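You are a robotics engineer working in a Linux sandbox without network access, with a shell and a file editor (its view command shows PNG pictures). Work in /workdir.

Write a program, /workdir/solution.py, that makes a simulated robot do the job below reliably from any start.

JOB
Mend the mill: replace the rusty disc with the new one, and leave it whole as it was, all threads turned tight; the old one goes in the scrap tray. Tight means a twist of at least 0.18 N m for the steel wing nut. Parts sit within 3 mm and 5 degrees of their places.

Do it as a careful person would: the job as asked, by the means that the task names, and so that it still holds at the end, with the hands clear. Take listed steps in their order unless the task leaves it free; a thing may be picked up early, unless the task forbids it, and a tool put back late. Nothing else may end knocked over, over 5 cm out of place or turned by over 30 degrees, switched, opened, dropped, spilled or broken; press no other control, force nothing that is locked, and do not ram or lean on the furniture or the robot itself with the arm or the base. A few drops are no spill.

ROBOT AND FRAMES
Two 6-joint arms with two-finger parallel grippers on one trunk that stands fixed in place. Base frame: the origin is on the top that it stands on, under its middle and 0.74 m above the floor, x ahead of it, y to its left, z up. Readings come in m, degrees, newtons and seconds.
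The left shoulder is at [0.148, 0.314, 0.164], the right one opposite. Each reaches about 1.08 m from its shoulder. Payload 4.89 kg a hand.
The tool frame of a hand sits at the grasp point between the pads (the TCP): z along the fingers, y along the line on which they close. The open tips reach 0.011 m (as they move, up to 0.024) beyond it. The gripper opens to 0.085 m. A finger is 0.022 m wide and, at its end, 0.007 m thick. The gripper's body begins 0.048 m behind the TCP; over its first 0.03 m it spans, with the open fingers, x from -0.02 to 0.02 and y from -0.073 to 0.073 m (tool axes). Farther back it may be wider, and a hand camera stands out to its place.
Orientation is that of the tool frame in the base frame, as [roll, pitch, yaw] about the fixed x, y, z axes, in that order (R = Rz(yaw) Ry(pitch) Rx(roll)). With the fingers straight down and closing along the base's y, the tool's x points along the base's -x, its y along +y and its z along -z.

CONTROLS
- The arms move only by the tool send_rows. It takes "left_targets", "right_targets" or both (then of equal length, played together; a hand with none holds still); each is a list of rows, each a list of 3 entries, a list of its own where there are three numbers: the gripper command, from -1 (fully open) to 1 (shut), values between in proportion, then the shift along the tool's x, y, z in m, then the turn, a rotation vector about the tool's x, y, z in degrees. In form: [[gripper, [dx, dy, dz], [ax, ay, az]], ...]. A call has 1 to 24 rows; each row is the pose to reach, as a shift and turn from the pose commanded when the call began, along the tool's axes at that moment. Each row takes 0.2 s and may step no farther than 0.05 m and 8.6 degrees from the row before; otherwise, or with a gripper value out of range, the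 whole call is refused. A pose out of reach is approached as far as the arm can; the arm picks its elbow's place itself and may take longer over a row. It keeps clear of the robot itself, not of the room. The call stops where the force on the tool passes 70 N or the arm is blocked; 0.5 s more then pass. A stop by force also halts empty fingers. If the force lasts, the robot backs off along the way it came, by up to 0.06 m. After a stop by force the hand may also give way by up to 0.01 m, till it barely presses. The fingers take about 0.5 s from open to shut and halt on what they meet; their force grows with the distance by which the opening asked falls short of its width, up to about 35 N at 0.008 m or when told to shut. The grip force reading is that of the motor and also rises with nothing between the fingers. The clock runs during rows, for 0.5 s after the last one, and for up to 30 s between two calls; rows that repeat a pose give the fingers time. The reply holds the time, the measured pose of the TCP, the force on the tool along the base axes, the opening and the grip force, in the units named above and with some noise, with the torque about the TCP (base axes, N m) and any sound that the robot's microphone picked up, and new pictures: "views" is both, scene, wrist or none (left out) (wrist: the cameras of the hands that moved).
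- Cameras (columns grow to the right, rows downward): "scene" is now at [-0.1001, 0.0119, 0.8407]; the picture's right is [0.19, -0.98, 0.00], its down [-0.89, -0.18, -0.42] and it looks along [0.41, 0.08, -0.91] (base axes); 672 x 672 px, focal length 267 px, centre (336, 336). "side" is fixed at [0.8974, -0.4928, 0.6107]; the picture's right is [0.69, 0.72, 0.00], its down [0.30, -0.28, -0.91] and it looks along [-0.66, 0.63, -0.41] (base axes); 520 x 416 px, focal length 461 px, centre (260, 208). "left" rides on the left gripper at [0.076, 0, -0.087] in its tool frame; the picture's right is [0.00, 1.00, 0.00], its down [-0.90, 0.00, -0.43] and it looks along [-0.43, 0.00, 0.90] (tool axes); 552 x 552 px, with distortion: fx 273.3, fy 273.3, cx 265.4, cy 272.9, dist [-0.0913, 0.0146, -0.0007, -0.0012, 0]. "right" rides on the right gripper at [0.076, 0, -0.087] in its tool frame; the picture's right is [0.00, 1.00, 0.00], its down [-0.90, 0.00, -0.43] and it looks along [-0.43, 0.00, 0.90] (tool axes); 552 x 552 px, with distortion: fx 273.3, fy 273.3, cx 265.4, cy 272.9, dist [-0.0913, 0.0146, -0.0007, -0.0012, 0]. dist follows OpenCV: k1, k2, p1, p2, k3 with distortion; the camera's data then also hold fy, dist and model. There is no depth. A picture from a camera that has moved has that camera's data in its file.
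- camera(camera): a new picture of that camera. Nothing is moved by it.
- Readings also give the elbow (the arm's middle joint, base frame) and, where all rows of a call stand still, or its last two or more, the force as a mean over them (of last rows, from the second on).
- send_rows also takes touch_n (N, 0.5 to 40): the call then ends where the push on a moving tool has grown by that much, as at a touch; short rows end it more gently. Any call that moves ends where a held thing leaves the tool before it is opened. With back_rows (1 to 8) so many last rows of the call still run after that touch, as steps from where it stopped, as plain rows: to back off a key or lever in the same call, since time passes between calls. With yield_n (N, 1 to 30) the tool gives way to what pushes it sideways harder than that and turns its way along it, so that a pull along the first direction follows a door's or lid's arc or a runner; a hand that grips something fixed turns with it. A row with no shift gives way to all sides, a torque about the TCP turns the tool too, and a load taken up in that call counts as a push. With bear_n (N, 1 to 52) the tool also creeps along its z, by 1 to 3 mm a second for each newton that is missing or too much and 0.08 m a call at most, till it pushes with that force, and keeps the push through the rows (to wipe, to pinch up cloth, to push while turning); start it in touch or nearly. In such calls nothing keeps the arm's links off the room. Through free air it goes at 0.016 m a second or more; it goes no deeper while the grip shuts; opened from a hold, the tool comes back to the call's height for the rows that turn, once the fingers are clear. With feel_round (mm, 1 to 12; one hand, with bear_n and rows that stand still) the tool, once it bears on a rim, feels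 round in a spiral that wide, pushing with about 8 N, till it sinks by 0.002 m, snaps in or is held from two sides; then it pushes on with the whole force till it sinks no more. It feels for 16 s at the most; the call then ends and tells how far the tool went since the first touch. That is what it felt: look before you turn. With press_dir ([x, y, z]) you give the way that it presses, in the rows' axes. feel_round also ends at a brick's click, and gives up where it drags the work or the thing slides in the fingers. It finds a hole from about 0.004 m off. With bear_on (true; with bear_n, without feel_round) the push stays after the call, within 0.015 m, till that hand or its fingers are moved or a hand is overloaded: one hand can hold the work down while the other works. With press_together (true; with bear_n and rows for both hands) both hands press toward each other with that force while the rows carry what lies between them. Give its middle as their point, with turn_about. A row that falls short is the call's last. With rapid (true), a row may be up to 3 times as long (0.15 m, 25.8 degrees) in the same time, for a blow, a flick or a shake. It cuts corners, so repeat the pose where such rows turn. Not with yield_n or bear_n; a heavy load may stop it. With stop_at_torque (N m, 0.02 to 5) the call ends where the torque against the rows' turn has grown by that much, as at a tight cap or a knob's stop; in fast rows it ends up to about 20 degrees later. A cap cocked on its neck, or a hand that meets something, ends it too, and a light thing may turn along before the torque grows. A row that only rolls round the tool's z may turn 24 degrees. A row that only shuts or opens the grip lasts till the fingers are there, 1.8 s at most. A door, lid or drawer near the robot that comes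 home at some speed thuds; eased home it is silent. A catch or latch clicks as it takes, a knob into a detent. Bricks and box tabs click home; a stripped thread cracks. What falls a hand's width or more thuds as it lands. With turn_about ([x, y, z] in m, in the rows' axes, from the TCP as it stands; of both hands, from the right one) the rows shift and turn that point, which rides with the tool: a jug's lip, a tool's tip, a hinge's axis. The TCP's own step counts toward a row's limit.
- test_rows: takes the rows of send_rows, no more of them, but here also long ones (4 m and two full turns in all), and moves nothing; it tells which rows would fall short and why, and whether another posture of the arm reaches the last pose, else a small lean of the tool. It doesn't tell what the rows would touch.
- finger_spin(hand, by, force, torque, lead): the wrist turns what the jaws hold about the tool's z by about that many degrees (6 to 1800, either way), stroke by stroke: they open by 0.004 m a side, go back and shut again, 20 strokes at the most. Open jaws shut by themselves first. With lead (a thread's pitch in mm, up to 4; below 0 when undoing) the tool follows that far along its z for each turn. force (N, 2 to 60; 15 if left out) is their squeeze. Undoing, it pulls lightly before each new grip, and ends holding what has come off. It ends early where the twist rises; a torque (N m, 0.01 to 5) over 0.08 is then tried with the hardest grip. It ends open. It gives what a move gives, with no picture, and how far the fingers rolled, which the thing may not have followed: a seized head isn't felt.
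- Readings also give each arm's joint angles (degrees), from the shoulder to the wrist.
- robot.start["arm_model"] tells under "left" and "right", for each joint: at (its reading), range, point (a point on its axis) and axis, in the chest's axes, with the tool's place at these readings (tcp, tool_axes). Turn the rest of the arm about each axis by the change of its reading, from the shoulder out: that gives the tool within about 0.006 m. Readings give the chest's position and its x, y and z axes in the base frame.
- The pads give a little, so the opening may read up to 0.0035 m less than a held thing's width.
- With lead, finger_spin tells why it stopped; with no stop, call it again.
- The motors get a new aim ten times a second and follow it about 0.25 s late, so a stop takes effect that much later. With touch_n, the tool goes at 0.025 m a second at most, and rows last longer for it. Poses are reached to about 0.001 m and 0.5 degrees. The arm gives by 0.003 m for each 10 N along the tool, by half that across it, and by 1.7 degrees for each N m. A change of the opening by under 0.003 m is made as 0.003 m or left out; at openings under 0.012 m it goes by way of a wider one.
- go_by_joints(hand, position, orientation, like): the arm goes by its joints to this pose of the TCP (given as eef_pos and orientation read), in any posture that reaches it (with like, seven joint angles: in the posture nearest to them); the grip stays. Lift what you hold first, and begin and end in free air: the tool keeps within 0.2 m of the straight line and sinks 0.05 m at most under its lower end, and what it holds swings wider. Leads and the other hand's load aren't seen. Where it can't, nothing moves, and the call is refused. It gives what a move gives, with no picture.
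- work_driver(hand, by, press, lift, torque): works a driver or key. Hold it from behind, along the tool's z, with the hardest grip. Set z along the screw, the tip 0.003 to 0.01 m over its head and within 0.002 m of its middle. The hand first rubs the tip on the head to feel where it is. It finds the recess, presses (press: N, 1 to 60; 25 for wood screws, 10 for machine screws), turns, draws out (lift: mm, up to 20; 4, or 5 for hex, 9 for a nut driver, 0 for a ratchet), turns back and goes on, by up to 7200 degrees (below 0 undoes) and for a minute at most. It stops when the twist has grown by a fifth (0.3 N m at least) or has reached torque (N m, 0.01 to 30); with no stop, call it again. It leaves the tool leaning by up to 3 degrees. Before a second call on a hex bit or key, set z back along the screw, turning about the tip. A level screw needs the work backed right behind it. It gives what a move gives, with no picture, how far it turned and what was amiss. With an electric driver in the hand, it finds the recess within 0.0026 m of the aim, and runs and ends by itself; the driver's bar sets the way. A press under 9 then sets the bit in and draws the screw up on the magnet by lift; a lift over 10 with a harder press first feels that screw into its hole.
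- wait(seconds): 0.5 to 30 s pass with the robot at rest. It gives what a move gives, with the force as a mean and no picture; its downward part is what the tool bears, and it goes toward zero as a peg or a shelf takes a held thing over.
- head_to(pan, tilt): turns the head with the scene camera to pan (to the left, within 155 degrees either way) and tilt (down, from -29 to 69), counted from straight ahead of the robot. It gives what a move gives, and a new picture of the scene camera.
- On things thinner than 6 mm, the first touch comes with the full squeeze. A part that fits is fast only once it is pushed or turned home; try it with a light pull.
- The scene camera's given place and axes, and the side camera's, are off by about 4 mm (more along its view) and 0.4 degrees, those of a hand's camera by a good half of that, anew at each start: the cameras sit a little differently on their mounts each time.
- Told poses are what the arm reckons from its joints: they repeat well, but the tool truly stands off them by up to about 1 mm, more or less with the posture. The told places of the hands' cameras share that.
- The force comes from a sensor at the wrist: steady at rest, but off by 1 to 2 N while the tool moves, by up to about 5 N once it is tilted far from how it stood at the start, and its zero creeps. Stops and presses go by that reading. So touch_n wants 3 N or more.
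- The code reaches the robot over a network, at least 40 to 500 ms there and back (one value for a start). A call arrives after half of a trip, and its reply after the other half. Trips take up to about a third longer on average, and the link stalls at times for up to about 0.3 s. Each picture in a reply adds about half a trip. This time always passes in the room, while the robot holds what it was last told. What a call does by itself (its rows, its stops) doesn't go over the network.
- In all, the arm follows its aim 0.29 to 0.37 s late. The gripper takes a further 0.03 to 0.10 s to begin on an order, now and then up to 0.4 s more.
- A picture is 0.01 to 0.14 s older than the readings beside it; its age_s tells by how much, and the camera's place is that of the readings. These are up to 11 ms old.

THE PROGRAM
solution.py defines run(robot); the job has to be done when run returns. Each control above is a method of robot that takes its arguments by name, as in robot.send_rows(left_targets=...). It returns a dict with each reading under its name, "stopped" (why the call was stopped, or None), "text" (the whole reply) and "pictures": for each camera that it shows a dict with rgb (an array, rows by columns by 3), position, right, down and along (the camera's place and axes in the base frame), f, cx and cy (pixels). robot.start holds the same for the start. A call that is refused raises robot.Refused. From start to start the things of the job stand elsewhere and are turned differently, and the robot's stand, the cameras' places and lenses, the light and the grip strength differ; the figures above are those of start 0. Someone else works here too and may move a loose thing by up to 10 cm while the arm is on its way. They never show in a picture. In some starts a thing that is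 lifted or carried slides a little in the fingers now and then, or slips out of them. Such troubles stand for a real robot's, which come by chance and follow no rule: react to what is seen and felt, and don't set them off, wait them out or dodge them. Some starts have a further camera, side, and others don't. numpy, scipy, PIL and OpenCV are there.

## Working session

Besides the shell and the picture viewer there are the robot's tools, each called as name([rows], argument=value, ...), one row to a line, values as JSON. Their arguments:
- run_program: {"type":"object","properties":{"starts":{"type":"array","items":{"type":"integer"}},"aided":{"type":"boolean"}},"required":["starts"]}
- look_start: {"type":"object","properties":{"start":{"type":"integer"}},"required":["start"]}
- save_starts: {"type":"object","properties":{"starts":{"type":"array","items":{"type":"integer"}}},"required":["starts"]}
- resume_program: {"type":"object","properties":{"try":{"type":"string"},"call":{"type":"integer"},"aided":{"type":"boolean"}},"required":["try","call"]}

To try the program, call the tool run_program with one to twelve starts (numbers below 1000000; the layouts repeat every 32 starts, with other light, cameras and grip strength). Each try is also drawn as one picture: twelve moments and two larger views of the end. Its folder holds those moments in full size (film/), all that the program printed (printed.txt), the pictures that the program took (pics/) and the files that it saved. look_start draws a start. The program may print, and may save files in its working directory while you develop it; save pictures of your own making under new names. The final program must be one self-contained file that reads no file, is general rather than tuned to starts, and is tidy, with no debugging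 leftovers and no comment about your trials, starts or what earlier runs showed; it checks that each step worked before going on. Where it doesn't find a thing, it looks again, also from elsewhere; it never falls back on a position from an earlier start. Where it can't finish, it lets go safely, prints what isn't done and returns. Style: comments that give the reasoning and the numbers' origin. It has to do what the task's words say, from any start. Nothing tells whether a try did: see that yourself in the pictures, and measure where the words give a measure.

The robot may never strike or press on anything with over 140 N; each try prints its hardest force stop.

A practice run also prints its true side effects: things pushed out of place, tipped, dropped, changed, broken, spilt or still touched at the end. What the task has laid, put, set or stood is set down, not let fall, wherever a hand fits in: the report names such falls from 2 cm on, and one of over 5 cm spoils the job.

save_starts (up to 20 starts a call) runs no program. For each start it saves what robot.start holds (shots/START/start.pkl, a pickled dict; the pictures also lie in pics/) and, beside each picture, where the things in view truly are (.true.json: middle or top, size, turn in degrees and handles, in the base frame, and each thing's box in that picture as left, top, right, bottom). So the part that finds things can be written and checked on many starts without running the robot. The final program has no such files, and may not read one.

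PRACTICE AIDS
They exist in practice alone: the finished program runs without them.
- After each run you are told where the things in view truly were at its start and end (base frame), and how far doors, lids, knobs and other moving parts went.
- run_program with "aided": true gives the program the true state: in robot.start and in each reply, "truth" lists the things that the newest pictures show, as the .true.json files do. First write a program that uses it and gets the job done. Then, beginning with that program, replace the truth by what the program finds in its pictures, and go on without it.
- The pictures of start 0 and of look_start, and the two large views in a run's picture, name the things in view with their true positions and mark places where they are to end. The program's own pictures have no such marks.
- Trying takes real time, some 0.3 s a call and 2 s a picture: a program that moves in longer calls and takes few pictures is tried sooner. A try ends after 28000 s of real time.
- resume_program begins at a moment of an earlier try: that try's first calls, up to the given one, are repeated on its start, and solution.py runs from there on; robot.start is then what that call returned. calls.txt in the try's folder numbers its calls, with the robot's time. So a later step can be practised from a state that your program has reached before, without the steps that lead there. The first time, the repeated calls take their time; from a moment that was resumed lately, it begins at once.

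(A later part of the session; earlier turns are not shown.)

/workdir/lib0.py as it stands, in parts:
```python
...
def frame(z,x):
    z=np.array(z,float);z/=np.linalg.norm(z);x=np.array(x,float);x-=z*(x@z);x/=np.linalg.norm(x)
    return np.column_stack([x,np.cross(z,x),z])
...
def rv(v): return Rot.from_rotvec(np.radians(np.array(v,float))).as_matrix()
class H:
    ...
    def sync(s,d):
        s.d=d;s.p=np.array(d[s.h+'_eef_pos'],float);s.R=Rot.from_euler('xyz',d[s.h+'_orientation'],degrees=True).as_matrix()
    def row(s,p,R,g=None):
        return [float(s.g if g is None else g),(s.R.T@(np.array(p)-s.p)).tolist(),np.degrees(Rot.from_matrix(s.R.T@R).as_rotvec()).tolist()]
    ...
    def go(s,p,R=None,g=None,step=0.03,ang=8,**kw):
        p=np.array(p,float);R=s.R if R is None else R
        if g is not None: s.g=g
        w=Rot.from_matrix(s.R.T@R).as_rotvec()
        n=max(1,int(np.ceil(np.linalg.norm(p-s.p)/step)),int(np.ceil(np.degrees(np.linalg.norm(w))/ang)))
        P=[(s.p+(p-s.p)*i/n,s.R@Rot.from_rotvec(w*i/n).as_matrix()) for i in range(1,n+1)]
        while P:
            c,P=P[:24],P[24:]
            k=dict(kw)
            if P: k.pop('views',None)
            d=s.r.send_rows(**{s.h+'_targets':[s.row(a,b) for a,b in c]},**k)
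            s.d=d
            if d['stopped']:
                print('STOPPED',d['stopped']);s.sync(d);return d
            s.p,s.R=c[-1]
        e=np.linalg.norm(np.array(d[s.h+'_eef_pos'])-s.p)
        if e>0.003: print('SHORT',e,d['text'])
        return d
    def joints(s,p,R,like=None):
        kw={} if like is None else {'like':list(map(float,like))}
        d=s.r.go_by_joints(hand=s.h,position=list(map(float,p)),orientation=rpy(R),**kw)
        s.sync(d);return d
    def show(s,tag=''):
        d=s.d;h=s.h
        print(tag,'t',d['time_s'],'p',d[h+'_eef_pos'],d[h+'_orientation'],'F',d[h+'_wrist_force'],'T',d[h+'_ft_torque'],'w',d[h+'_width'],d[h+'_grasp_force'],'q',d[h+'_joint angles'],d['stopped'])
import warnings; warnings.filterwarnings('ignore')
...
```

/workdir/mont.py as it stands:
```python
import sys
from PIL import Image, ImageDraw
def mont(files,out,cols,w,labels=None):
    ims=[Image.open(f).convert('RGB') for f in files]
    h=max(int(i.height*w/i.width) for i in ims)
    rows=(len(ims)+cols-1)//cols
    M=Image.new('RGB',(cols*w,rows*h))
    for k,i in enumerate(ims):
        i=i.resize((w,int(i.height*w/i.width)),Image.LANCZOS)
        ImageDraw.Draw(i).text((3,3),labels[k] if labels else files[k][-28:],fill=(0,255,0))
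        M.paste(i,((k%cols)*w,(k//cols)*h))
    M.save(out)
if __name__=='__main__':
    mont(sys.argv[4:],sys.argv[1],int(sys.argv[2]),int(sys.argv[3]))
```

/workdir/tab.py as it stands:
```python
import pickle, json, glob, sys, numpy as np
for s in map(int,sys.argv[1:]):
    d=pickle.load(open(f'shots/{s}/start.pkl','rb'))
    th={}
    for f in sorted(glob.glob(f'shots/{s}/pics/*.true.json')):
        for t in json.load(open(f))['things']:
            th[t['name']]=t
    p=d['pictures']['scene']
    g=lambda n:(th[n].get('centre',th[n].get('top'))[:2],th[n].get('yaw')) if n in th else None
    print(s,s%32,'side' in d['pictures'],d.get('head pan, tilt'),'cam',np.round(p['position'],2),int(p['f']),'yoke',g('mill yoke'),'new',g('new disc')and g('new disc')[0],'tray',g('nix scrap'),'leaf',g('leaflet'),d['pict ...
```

View /workdir/v/a.png

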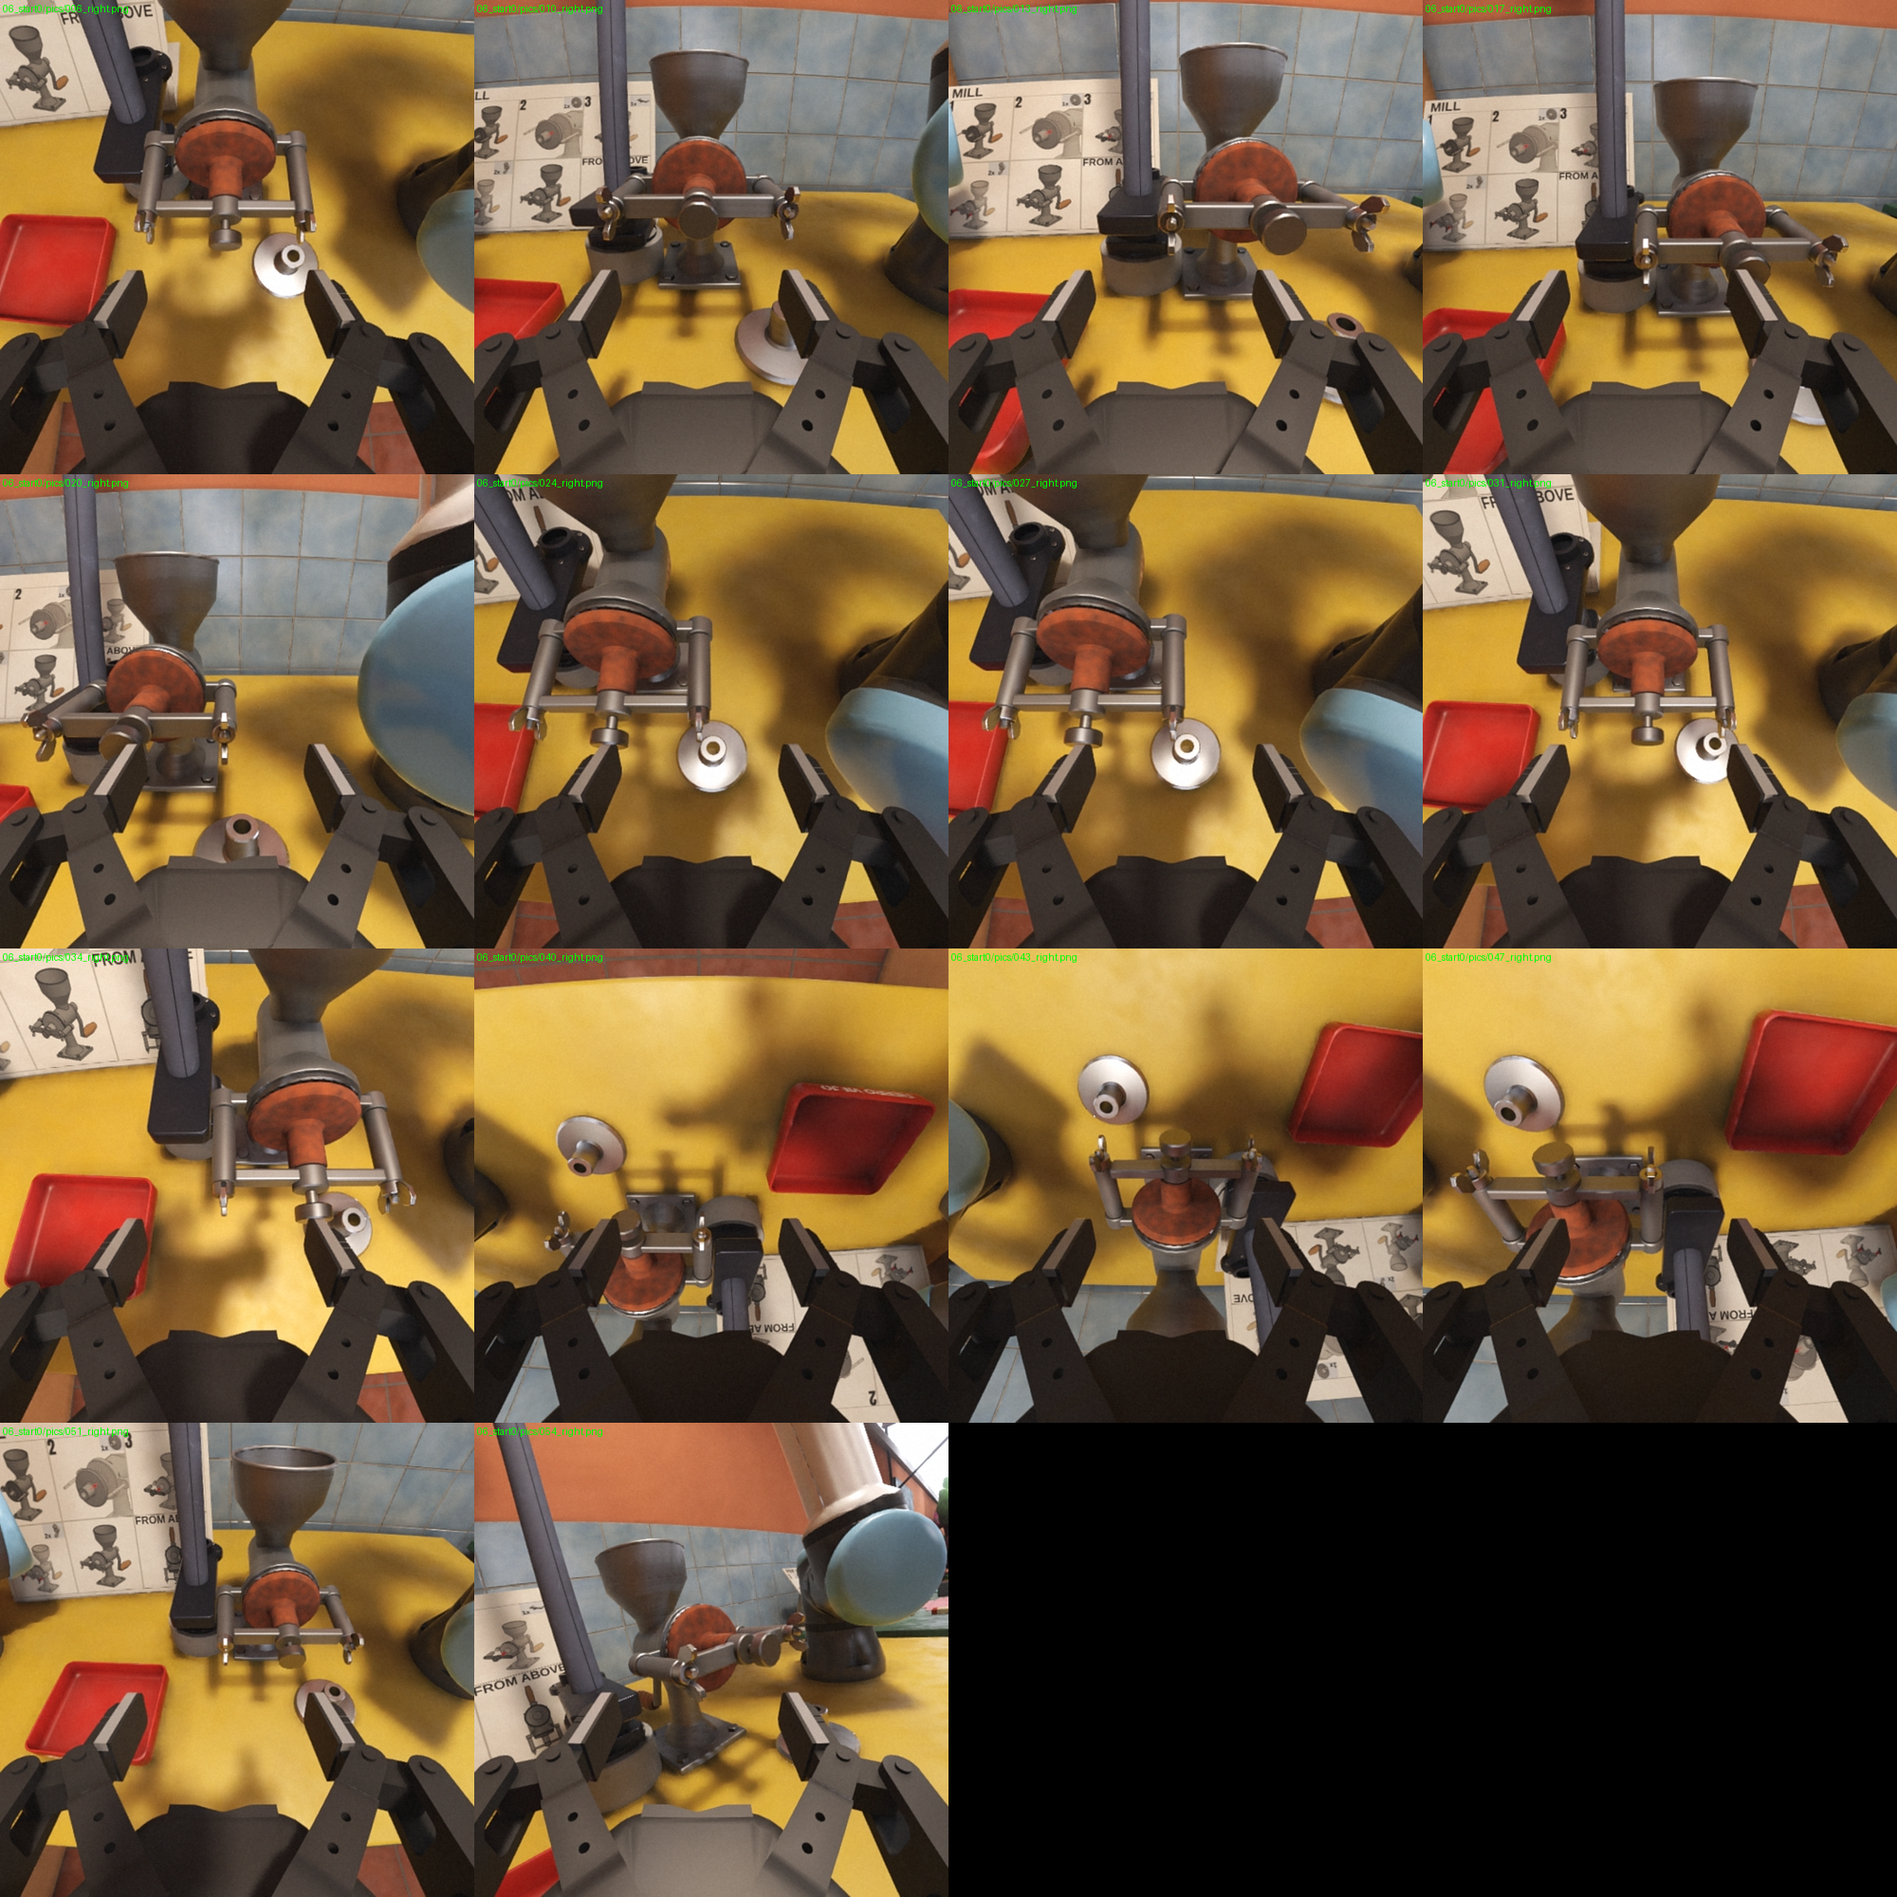

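```bash
cd /workdir; cat > vis.py <<'E'
import numpy as np, json, cv2, glob
from PIL import Image, ImageDraw
def load(f):
    c=json.load(open(f[:-4]+'.json'))
    for k in('position','right','down','along'): c[k]=np.array(c[k],float)
    c['rgb']=np.array(Image.open(f).convert('RGB'));return c
def proj(c,P):
    Q=np.asarray(P,float)-c['position'];z=Q@c['along'];x=Q@c['right']/z;y=Q@c['down']/z
    if 'dist' in c:
        k1,k2,p1,p2,k3=c['dist'];r=x*x+y*y;f=1+k1*r+k2*r*r
        x,y=x*f+2*p1*x*y+p2*(r+2*x*x),y*f+p1*(r+2*y*y)+2*p2*x*y
    return np.stack([c['cx']+c['f']*x,c['cy']+c['f']*y],-1)
def rect(c,o,u,v,ur,vr,s=6,grid=10):
    """plane o+a*u+b*v, a,b in mm; b upwards"""
    a=np.arange(ur[0]*s,ur[1]*s)/s;b=np.arange(vr[1]*s,vr[0]*s,-1)/s
    A,B=np.meshgrid(a,b);P=np.array(o)+A[...,None]*np.array(u)/1e3+B[...,None]*np.array(v)/1e3
    m=(proj(c,P)-0.5).astype(np.float32)
    im=cv2.remap(c['rgb'],m[...,0],m[...,1],cv2.INTER_CUBIC)
    I=Image.fromarray(im);d=ImageDraw.Draw(I,'RGBA')
    for g in range(int(np.ceil(ur[0]/grid))*grid,ur[1],grid):
        x=(g-ur[0])*s;d.line([x,0,x,I.height],fill=(0,255,255,70));d.text((x+2,2),str(g),fill=(0,255,255))
    for g in range(int(np.ceil(vr[0]/grid))*grid,vr[1],grid):
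        y=(vr[1]-g)*s;d.line([0,y,I.width,y],fill=(0,255,255,70));d.text((2,y+1),str(g),fill=(0,255,255))
    return I
def hcat(ims,cols=None):
    cols=cols or len(ims);w=max(i.width for i in ims);h=max(i.height for i in ims)
    M=Image.new('RGB',(w*cols,h*((len(ims)+cols-1)//cols)))
    for k,i in enumerate(ims): M.paste(i,(k%cols*w,k//cols*h))
    return M
E
python3 - <<'E'
from vis import *
R='runs/006_start0/pics/'
a=rect(load(R+'031_right.png'),[0,0.1,0.125],[0,1,0],[-1,0,0],(-80,80),(-160,-50),7)
b=rect(load(R+'054_right.png'),[0,0.04,0],[1,0,0],[0,0,1],(50,160),(95,155),10)
hcat([a,b],1).save('v/a.png')
E
```

```text
(no output)
```

View /workdir/v/a.png

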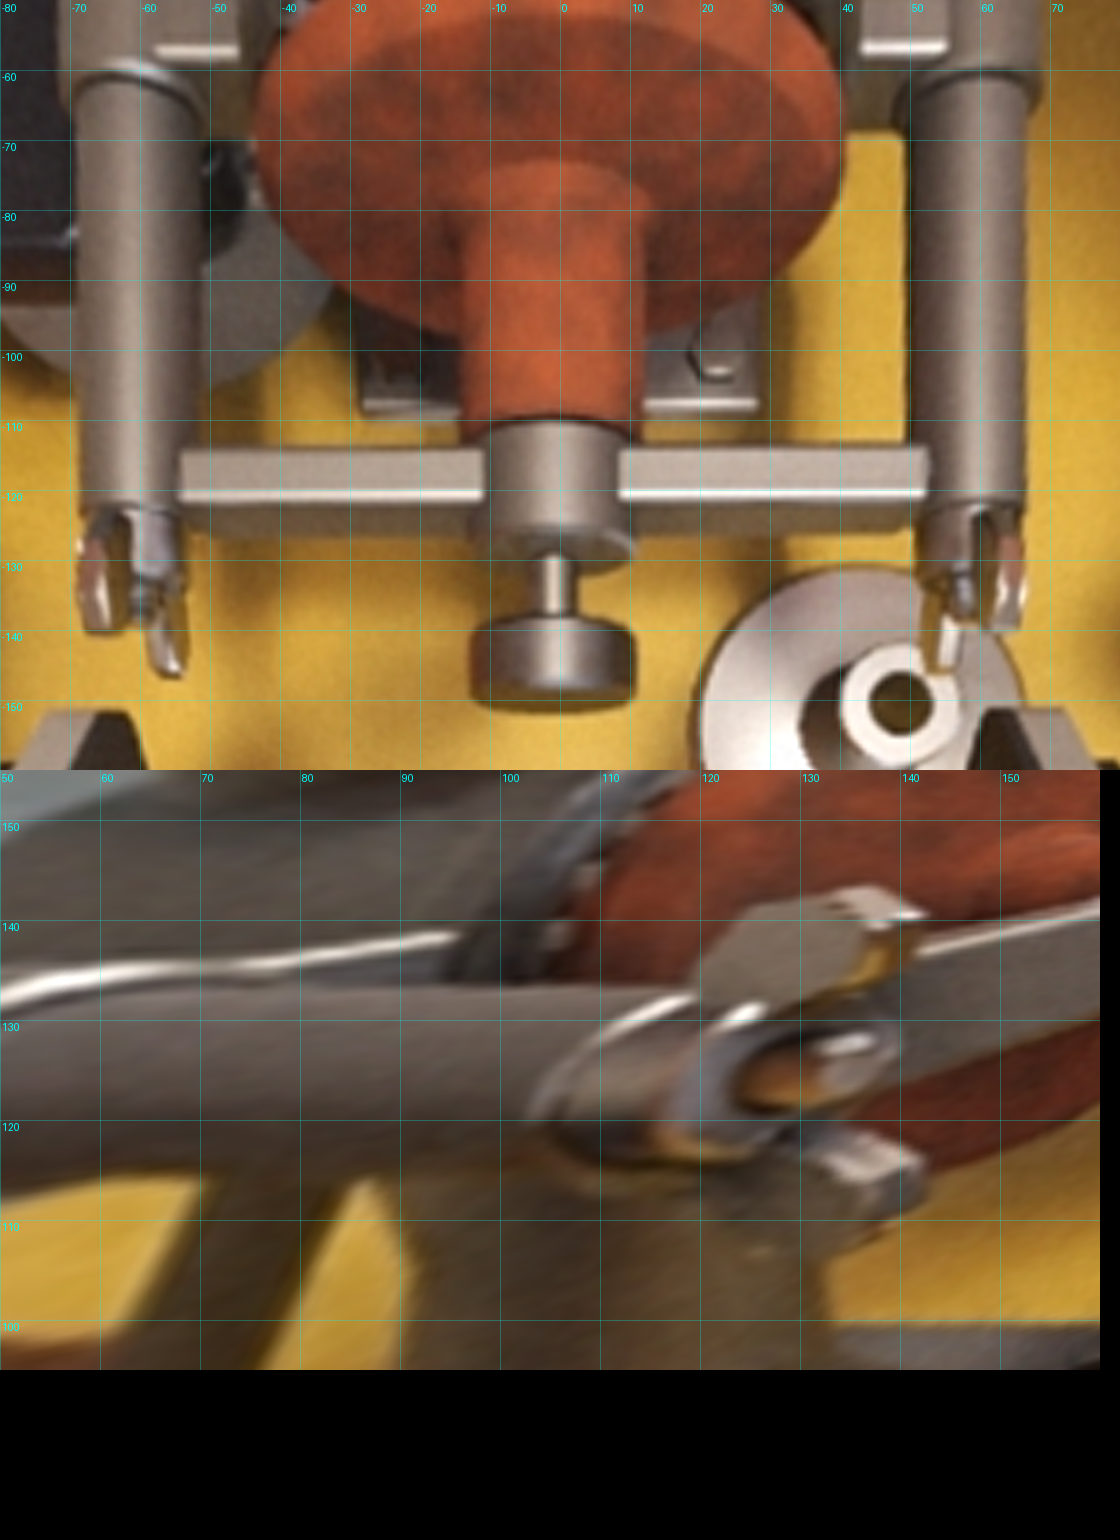

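```bash
cd /workdir
python3 - <<'E'
s=open('/workdir/lib0.py').read()
s=s.replace("if e>0.003: print('SHORT',e,d['text'])","if 'out of reach' in d['text']:\n            print('SHORT',[l for l in d['text'].split('\\n') if 'out of reach' in l]);s.sync(d)")
s+='''
STD=('time_s','left_','right_','chest','head pan','pictures')
def extra(d): return [l[:300] for l in d['text'].split('\\n') if not l.startswith(STD) and 'joints allow' not in l and not l.startswith('truth')]
def truth(d,name):
    t=d.get('truth') or []
    if isinstance(t,dict): t=t.get('things',[])
    return [(x.get('centre'),x.get('yaw'),x.get('tilt'),x.get('foot_top_z')) for x in t if name in x['name']]
'''
s=s.replace("def show(s,tag=''):","def show(s,tag='',q=False):").replace("""'q',d[h+'_joint angles'],d['stopped'])""","""d[h+'_joint angles'] if q else '',d['stopped'] or '',extra(d) or '')""")
open('/workdir/lib0.py','w').write(s)
E
cat > e3.py <<'E'
def run(robot):
    r=H(robot,'right')
    Rf=frame([-1,0,0],[0,0,1])
    r.joints([0.3,0.04,0.25],Rf)
    r.go([0.19,0.04,0.125],Rf,g=0.4);r.go([0.19,0.04,0.125]);r.show()
    r.go([0.160,0.04,0.125],step=0.01);r.go(r.p,views='wrist');r.show()
    for k in range(9):
        d=robot.finger_spin(hand='right',by=-360,lead=-1.25);r.sync(d);r.show('spin')
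        print([k for k in d if not k.startswith(('left_','right_'))] if k==0 else '')
        d2=robot.camera(camera='right');print(truth(d2,'nut'))
        if 'came off' in d['text'] or 'come off' in d['text']: break
E
cat lib0.py e3.py > solution.py
cat > last.sh <<'E'
#!/bin/bash
ls -d /workdir/runs/* | sort -V | tail -${1:-1}
E
chmod +x last.sh
```

```text
(no output)
```

run_program(starts=[0], aided=true)

```text
start 0: the program ran to its end; ended at 499 s after 23 calls; force stops 0; side effects: none; picture: runs/007_start0/film.png
truly, at the start (base frame, m): new disc middle [0.135, 0.173, 0.021], turned -25.0 degrees; mill yoke middle [0.108, 0.1, 0.124], turned 0.0 degrees; steel wing nut middle [0.134, 0.16, 0.125], turned -3.0 degrees; steel wing nut middle [0.134, 0.04, 0.125], turned -3.0 degrees; rusty disc middle [0.092, 0.1, 0.124], turned 180.0 degrees; nix scrap top [0.145, -0.12, 0.004], turned 87.0 degrees
truly, at the end (base frame, m): new disc middle [0.135, 0.173, 0.021], turned -25.0 degrees; mill yoke middle [0.108, 0.1, 0.124], turned 7.0 degrees; steel wing nut middle [0.134, 0.16, 0.125], turned -89.0 degrees; steel wing nut middle [0.134, 0.04, 0.125], turned 90.0 degrees; rusty disc middle [0.092, 0.1, 0.124], turned 180.0 degrees; nix scrap top [0.145, -0.12, 0.004], turned 87.0 degrees; scrap tray middle [0.145, -0.12, 0.015], turned 87.0 degrees; hand mill crank middle [-0.115, 0.101, 0.053], turned to 0.0 degrees (shut 0.0, open 360.0); leaflet middle [-0.204, -0.198, 0.133], turned 94.0 degrees
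truly, parts that move: hand mill crank turns from 0 (shut) to 360 (open) degrees: 0 at the start, 0 to 0 on the way, 0 at the end
 turns too hard, or the strokes slip, at about 0.32 N m ['fingers rolled: -151.0', 'strokes: 6', 'stopped: it turns too hard, or the strokes slip, at about 0.32 N m']
['stopped', 'text', 'time_s', 'chest position', 'chest axes', 'head pan, tilt', 'fingers rolled', 'strokes', 'truth', 'pictures']
[([0.134, 0.16, 0.125], -84.0, 90, [0.107, 0.143]), ([0.134, 0.04, 0.125], 90.0, 90, [0.106, 0.144])]
spin t 139.4 p [0.1627, 0.0396, 0.1248] [-89.0, -81.7, 89.1] F [4.8, -4.5, 0.4] T [-0.02, -0.1, -0.77] w 0.0127 0.0   ['fingers rolled: -360.0', 'strokes: 9']

[([0.134, 0.16, 0.125], -88.0, 90, [0.107, 0.143]), ([0.134, 0.04, 0.125], 90.0, 90, [0.106, 0.144])]
spin t 220.1 p [0.1642, 0.0394, 0.1243] [-89.0, -87.1, 88.9] F [5.1, -4.5, 0.5] T [-0.02, -0.11, -0.76] w 0.0127 0.1   ['fingers rolled: -360.0', 'strokes: 7']

[([0.134, 0.16, 0.125], -89.0, 90, [0.107, 0.143]), ([0.134, 0.04, 0.125], 90.0, 90, [0.107, 0.143])]
spin t 263.5 p [0.1654, 0.0393, 0.1253] [79.5, -88.6, -79.7] F [4.9, -5.0, 0.8] T [-0.02, -0.16, -0.83] w 0.0329 0.1   ['fingers rolled: -360.0', 'strokes: 4']

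[([0.134, 0.16, 0.125], -89.0, 90, [0.107, 0.143]), ([0.134, 0.04, 0.125], 90.0, 90, [0.107, 0.143])]
spin t 312.5 p [0.1636, 0.0394, 0.125] [67.9, -88.5, -67.9] F [5.0, -5.3, 0.9] T [-0.02, -0.17, -0.88] w 0.0127 0.1   ['fingers rolled: -360.0', 'strokes: 4']

[([0.134, 0.16, 0.125], -89.0, 90, [0.107, 0.143]), ([0.134, 0.04, 0.125], 90.0, 90, [0.107, 0.143])]
spin t 363.1 p [0.1645, 0.0393, 0.1241] [59.1, -88.4, -59.3] F [5.1, -5.3, 0.9] T [-0.03, -0.18, -0.88] w 0.0127 0.1   ['fingers rolled: -360.0', 'strokes: 4']

[([0.134, 0.16, 0.125], -89.0, 90, [0.107, 0.143]), ([0.134, 0.04, 0.125], 90.0, 90, [0.107, 0.143])]
spin t 406.3 p [0.1653, 0.0394, 0.1245] [42.7, -88.3, -42.6] F [4.7, -6.0, 0.4] T [-0.04, -0.12, -0.97] w 0.0127 0.0   ['fingers rolled: -360.0', 'strokes: 4']

[([0.134, 0.16, 0.125], -89.0, 90, [0.107, 0.143]), ([0.134, 0.04, 0.125], 90.0, 90, [0.107, 0.143])]
spin t 454.9 p [0.1642, 0.0393, 0.1255] [23.7, -88.4, -23.5] F [4.7, -5.6, 0.4] T [-0.04, -0.11, -0.91] w 0.0127 0.1   ['fingers rolled: -360.0', 'strokes: 4']

[([0.134, 0.16, 0.125], -89.0, 90, [0.107, 0.143]), ([0.134, 0.04, 0.125], 90.0, 90, [0.107, 0.143])]
spin t 498.1 p [0.1652, 0.0393, 0.1243] [19.5, -88.6, -19.4] F [4.1, -5.5, 0.0] T [-0.04, -0.05, -0.9] w 0.0127 0.0   ['fingers rolled: -360.0', 'strokes: 4']

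[([0.134, 0.16, 0.125], -89.0, 90, [0.107, 0.143]), ([0.134, 0.04, 0.125], 90.0, 90, [0.107, 0.143])]
```

```bash
cd /workdir; R=$(./last.sh); head -4 $R/printed.txt | cut -c1-400; python3 - <<E
from vis import *
fs=sorted(glob.glob('$R/pics/*_right.png'))[1:]
hcat([Image.open(f).crop((190,190,400,400)).resize((420,420),Image.LANCZOS) for f in fs[:4]+fs[-2:]],3).save('v/a.png')
E
```

```text
 t 5.6 p [0.1896, 0.0392, 0.1255] [70.4, -90.0, -70.4] F [4.9, -5.1, 0.7] T [-0.01, -0.13, -0.85] w 0.0253 0.0   
 t 8.2 p [0.1596, 0.0397, 0.1252] [-109.1, -90.0, 109.1] F [5.1, -4.9, 0.6] T [-0.01, -0.11, -0.81] w 0.0253 0.1   
spin t 58.5 p [0.1619, 0.0395, 0.1248] [-88.7, -79.7, 88.9] F [4.8, -4.6, 0.7] T [-0.03, -0.14, -0.77] w 0.0319 0.0  it turns too hard, or the strokes slip, at about 0.32 N m ['fingers rolled: -151.0', 'strokes: 6', 'stopped: it turns too hard, or the strokes slip, at about 0.32 N m']
['stopped', 'text', 'time_s', 'chest position', 'chest axes', 'head pan, tilt', 'fingers rolled', 'strokes', 'truth', 'pictures']
```

View /workdir/v/a.png

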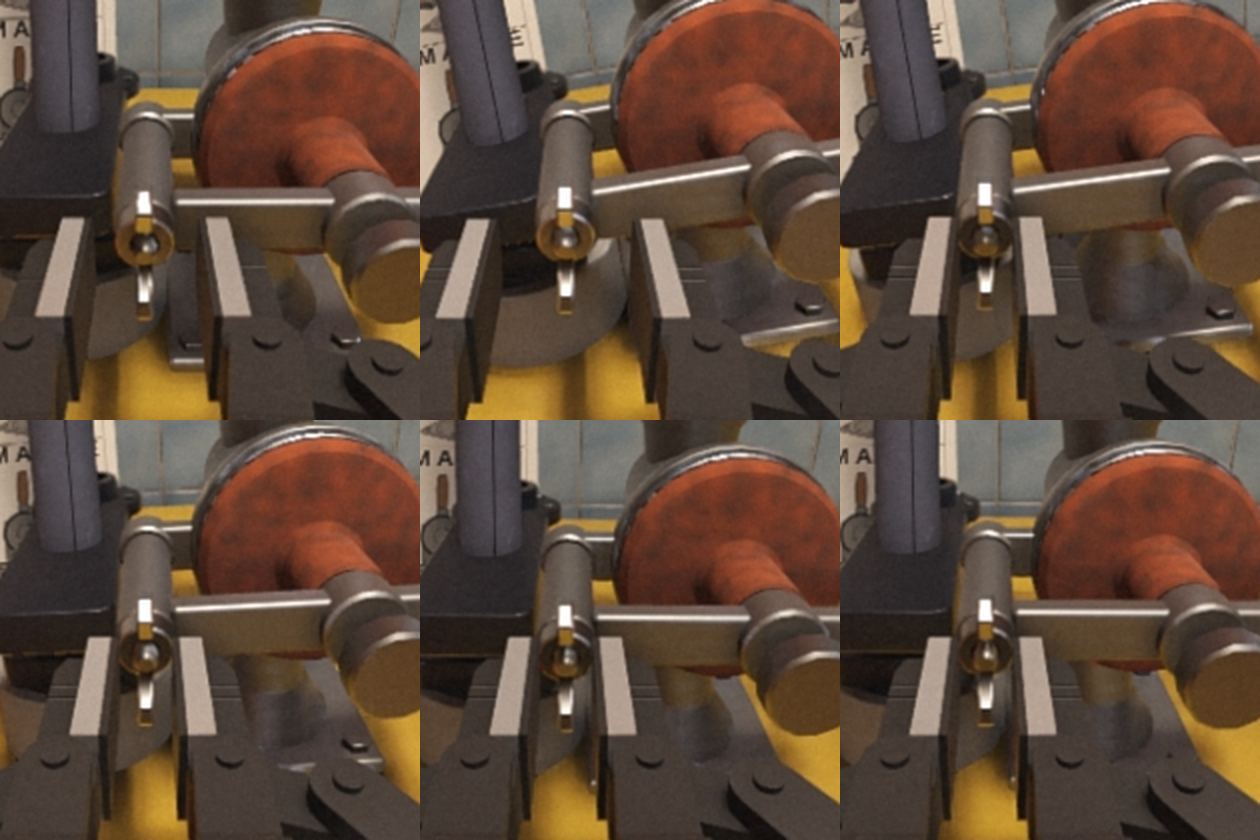

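```bash
cd /workdir; cat > e4.py <<'E'
def run(robot):
    t0=time.time()
    r=H(robot,'right')
    Rf=frame([-1,0,0],[0,0,1])
    r.joints([0.3,0.04,0.25],Rf)
    r.go([0.19,0.04,0.125],Rf,g=0.4)
    r.go([0.160,0.04,0.125],step=0.01);r.go(r.p,views='wrist');r.show()
    def st(tag):
        d=r.d;n=[x for x in truth(d,'nut') if x[0][1]<0.1]
        print(tag,d['time_s'],d['right_eef_pos'],d['right_wrist_force'],d['right_ft_torque'],d['right_width'],n,extra(d) or '')
    for k in range(3):
        r.go(r.p,g=1);r.go(r.p);st('shut')
        for a in ((-4,-8,-12,-16,-24,-45,-70,-90) if k==0 else (45,0,-45,-90)):
            r.go(r.p,Rf@rv([0,0,a]));st(a)
        r.go(r.p,g=-0.1);r.go(r.p);st('open')
        r.go(r.p,Rf@rv([0,0,90]),ang=23);r.go(r.p,views='wrist');st('back')
    print(time.time()-t0)
E
cat lib0.py e4.py > solution.py
```

```text
(no output)
```

run_program(starts=[0], aided=true)

```text
start 0: the program ran to its end; ended at 65 s after 38 calls; force stops 0; side effects: none; picture: runs/008_start0/film.png
truly, at the start (base frame, m): new disc middle [0.135, 0.173, 0.021], turned -25.0 degrees; mill yoke middle [0.108, 0.1, 0.124], turned 0.0 degrees; steel wing nut middle [0.134, 0.16, 0.125], turned -3.0 degrees; steel wing nut middle [0.134, 0.04, 0.125], turned -3.0 degrees; rusty disc middle [0.092, 0.1, 0.124], turned 180.0 degrees; nix scrap top [0.145, -0.12, 0.004], turned 87.0 degrees
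truly, at the end (base frame, m): new disc middle [0.135, 0.173, 0.021], turned -25.0 degrees; mill yoke middle [0.108, 0.1, 0.124], turned -1.0 degrees; steel wing nut middle [0.134, 0.16, 0.125], turned -39.0 degrees; steel wing nut middle [0.134, 0.04, 0.125], turned 90.0 degrees; rusty disc middle [0.092, 0.1, 0.124], turned 180.0 degrees; nix scrap top [0.145, -0.12, 0.004], turned 87.0 degrees; scrap tray middle [0.145, -0.12, 0.015], turned 87.0 degrees; hand mill crank middle [-0.115, 0.101, 0.053], turned to 0.0 degrees (shut 0.0, open 360.0); leaflet middle [-0.204, -0.198, 0.133], turned 94.0 degrees
truly, parts that move: hand mill crank turns from 0 (shut) to 360 (open) degrees: 0 at the start, 0 to 0 on the way, 0 at the end
4, 0.125], -90.0, 90, [0.117, 0.133])] 
back 25.8 [0.1605, 0.0394, 0.1249] [4.8, -4.8, 0.4] [0.0, -0.09, -0.82] 0.0467 [([0.134, 0.04, 0.125], -90.0, 90, [0.117, 0.133])] 
shut 28.6 [0.1606, 0.0395, 0.1248] [5.3, -4.7, 0.4] [-0.03, -0.12, -0.79] 0.0047 [([0.134, 0.04, 0.125], -90.0, 90, [0.117, 0.133])] 
45 30.7 [0.1615, 0.0391, 0.1245] [7.9, -4.1, 0.7] [-0.05, -0.14, -0.83] 0.004 [([0.134, 0.04, 0.125], -90.0, 90, [0.107, 0.143])] 
0 32.8 [0.1616, 0.0393, 0.1244] [7.2, -4.5, 0.3] [-0.04, 0.01, -0.87] 0.004 [([0.134, 0.04, 0.125], 28.0, 90, [0.107, 0.143])] 
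-45 34.9 [0.1617, 0.0394, 0.1245] [9.9, -3.2, 0.2] [-0.05, -0.1, -0.77] 0.004 [([0.135, 0.04, 0.125], 90.0, 90, [0.107, 0.143])] 
-90 37.0 [0.1618, 0.0395, 0.1247] [10.3, -2.7, 0.3] [-0.04, -0.08, -0.73] 0.004 [([0.135, 0.04, 0.125], 90.0, 90, [0.118, 0.133])] 
open 39.8 [0.1618, 0.0395, 0.1246] [5.0, -4.4, 0.2] [-0.02, -0.05, -0.75] 0.0471 [([0.135, 0.04, 0.125], 90.0, 90, [0.118, 0.133])] 
SHORT ['right hand out of reach, approached as far as the arm can: row 4 (row 4: joint 6 at its end (1 is at the shoulder); short by 0.0 m and 4.0 degrees)']
back 42.7 [0.1598, 0.0392, 0.1249] [4.5, -4.6, 0.9] [0.0, -0.16, -0.79] 0.0471 [([0.135, 0.04, 0.125], 90.0, 90, [0.118, 0.133])] 
shut 45.8 [0.1606, 0.0394, 0.1247] [4.9, -5.3, 1.1] [-0.02, -0.14, -1.01] 0.0355 [([0.135, 0.04, 0.125], 90.0, 90, [0.117, 0.133])] 
SHORT ['right hand out of reach, approached as far as the arm can: row 1 (row 1: joint 6 at its end (1 is at the shoulder); short by 0.0 m and 8.0 degrees)']
45 47.0 [0.1607, 0.0394, 0.1247] [4.7, -5.4, 1.3] [-0.01, -0.14, -1.04] 0.0355 [([0.135, 0.04, 0.125], 90.0, 90, [0.117, 0.133])] ['right hand out of reach, approached as far as the arm can: row 1 (row 1: joint 6 at its end (1 is at the shoulder); short by 0.0 m and 8.0 degrees)']
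0 52.9 [0.1649, 0.0394, 0.1249] [17.5, -4.7, 1.8] [0.01, -0.08, -0.79] 0.0304 [([0.134, 0.04, 0.125], -90.0, 90, [0.116, 0.134])] 
-45 55.0 [0.1652, 0.0394, 0.1248] [18.7, -4.3, 2.4] [-0.06, -0.08, -0.8] 0.0304 [([0.134, 0.04, 0.125], -90.0, 90, [0.107, 0.143])] 
-90 57.1 [0.1654, 0.0394, 0.1249] [18.4, -4.0, 2.4] [-0.05, -0.11, -0.78] 0.0304 [([0.134, 0.04, 0.125], 90.0, 90, [0.107, 0.143])] 
open 60.7 [0.1671, 0.0389, 0.1247] [4.5, -4.0, 0.4] [-0.01, -0.08, -0.7] 0.0467 [([0.134, 0.04, 0.125], 90.0, 90, [0.107, 0.143])] 
back 64.4 [0.16, 0.0396, 0.1252] [4.7, -5.0, 0.5] [-0.01, -0.1, -0.83] 0.0467 [([0.134, 0.04, 0.125], 90.0, 90, [0.107, 0.143])] 
120.72268295288086
```

```bash
cd /workdir; R=$(./last.sh); head -20 $R/printed.txt | cut -c1-400
```

```text
 t 7.1 p [0.1606, 0.0396, 0.1248] [40.4, -90.0, -40.6] F [4.6, -5.0, 0.8] T [0.0, -0.14, -0.83] w 0.0253 0.1   
shut 9.6 [0.1606, 0.0397, 0.1247] [5.0, -4.8, 0.7] [0.0, -0.14, -0.8] 0.0051 [([0.134, 0.04, 0.125], -3.0, 90, [0.107, 0.143])] 
-4 10.7 [0.1614, 0.0395, 0.1248] [7.3, -4.8, 0.4] [-0.08, -0.01, -0.79] 0.004 [([0.134, 0.04, 0.125], -90.0, 90, [0.107, 0.143])] 
-8 11.8 [0.1614, 0.0394, 0.1248] [7.5, -4.4, 0.4] [-0.07, -0.16, -0.82] 0.004 [([0.134, 0.04, 0.125], -90.0, 90, [0.106, 0.144])] 
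-12 12.9 [0.1615, 0.0394, 0.1248] [7.8, -4.3, 0.9] [-0.05, -0.11, -0.81] 0.004 [([0.134, 0.04, 0.125], -90.0, 90, [0.106, 0.144])] 
-16 14.0 [0.1615, 0.0394, 0.1248] [7.7, -4.2, 0.7] [-0.05, -0.18, -0.79] 0.004 [([0.134, 0.04, 0.125], -90.0, 90, [0.106, 0.144])] 
-24 15.1 [0.1615, 0.0395, 0.1249] [8.1, -3.9, 0.9] [-0.05, -0.13, -0.83] 0.004 [([0.134, 0.04, 0.125], -90.0, 90, [0.106, 0.145])] 
-45 16.6 [0.1616, 0.0395, 0.1249] [7.8, -3.8, 0.7] [-0.05, -0.05, -0.77] 0.004 [([0.134, 0.04, 0.125], -90.0, 90, [0.107, 0.143])] 
-70 18.3 [0.1617, 0.0395, 0.1249] [8.2, -3.9, 1.0] [-0.05, -0.04, -0.79] 0.004 [([0.134, 0.04, 0.125], -90.0, 90, [0.112, 0.138])] 
-90 19.8 [0.1617, 0.0395, 0.125] [7.6, -3.8, 1.0] [-0.04, -0.1, -0.75] 0.004 [([0.134, 0.04, 0.125], -90.0, 90, [0.117, 0.133])] 
open 22.2 [0.1605, 0.0394, 0.1248] [4.7, -4.6, 0.4] [-0.02, -0.08, -0.79] 0.0467 [([0.134, 0.04, 0.125], -90.0, 90, [0.117, 0.133])] 
back 25.8 [0.1605, 0.0394, 0.1249] [4.8, -4.8, 0.4] [0.0, -0.09, -0.82] 0.0467 [([0.134, 0.04, 0.125], -90.0, 90, [0.117, 0.133])] 
shut 28.6 [0.1606, 0.0395, 0.1248] [5.3, -4.7, 0.4] [-0.03, -0.12, -0.79] 0.0047 [([0.134, 0.04, 0.125], -90.0, 90, [0.117, 0.133])] 
45 30.7 [0.1615, 0.0391, 0.1245] [7.9, -4.1, 0.7] [-0.05, -0.14, -0.83] 0.004 [([0.134, 0.04, 0.125], -90.0, 90, [0.107, 0.143])] 
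0 32.8 [0.1616, 0.0393, 0.1244] [7.2, -4.5, 0.3] [-0.04, 0.01, -0.87] 0.004 [([0.134, 0.04, 0.125], 28.0, 90, [0.107, 0.143])] 
-45 34.9 [0.1617, 0.0394, 0.1245] [9.9, -3.2, 0.2] [-0.05, -0.1, -0.77] 0.004 [([0.135, 0.04, 0.125], 90.0, 90, [0.107, 0.143])] 
-90 37.0 [0.1618, 0.0395, 0.1247] [10.3, -2.7, 0.3] [-0.04, -0.08, -0.73] 0.004 [([0.135, 0.04, 0.125], 90.0, 90, [0.118, 0.133])] 
open 39.8 [0.1618, 0.0395, 0.1246] [5.0, -4.4, 0.2] [-0.02, -0.05, -0.75] 0.0471 [([0.135, 0.04, 0.125], 90.0, 90, [0.118, 0.133])] 
SHORT ['right hand out of reach, approached as far as the arm can: row 4 (row 4: joint 6 at its end (1 is at the shoulder); short by 0.0 m and 4.0 degrees)']
back 42.7 [0.1598, 0.0392, 0.1249] [4.5, -4.6, 0.9] [0.0, -0.16, -0.79] 0.0471 [([0.135, 0.04, 0.125], 90.0, 90, [0.118, 0.133])] 
```

```bash
cd /workdir
cat >> lib0.py <<'E'
def path(h,P,**kw):
    while P:
        c,P=P[:24],P[24:]
        d=h.r.send_rows(**{h.h+'_targets':[h.row(*a) for a in c]},**kw);h.d=d
        if d['stopped'] or 'out of reach' in d['text']:
            print('STOP',d['stopped'],extra(d));h.sync(d);return d
        h.p,h.R=np.array(c[-1][0]),c[-1][1]
        if len(c[-1])>2: h.g=c[-1][2]
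    return d
E
cat > e5.py <<'E'
def run(robot):
    t0=time.time()
    r=H(robot,'right')
    R=frame([-1,0,-1],[0,0,1])
    off=R@[0.011,0,0.024]
    r.joints([0.25,0.04,0.25],R)
    def at(s,th,rad=0.014): return np.array([0.124+s,0.04+rad*np.cos(th),0.125+rad*np.sin(th)])-off
    r.go(at(0.04,0),R,g=1);r.go(at(0.0145,0),step=0.008);r.go(r.p,views='wrist');r.show()
    def st(tag):
        d=r.d;n=[(x[0],x[2],x[3]) for x in truth(d,'nut') if x[0][1]<0.1]
        print(tag,d['time_s'],d['right_wrist_force'],n,extra(d) or '');return n
    for k in range(24):
        th=np.pi*(k+np.arange(1,9)/8)
        path(r,[(at(0.0145+0.00125*max(0,t-1)/2/np.pi,t),R) for t in th],views='wrist' if k in(0,1) or k%4==3 else 'none');n=st((k+1)/2)
        if not n or n[0][0][2]<0.11: break
    robot.camera(camera='right')
    print(time.time()-t0)
E
cat lib0.py e5.py > solution.py
```

```text
(no output)
```

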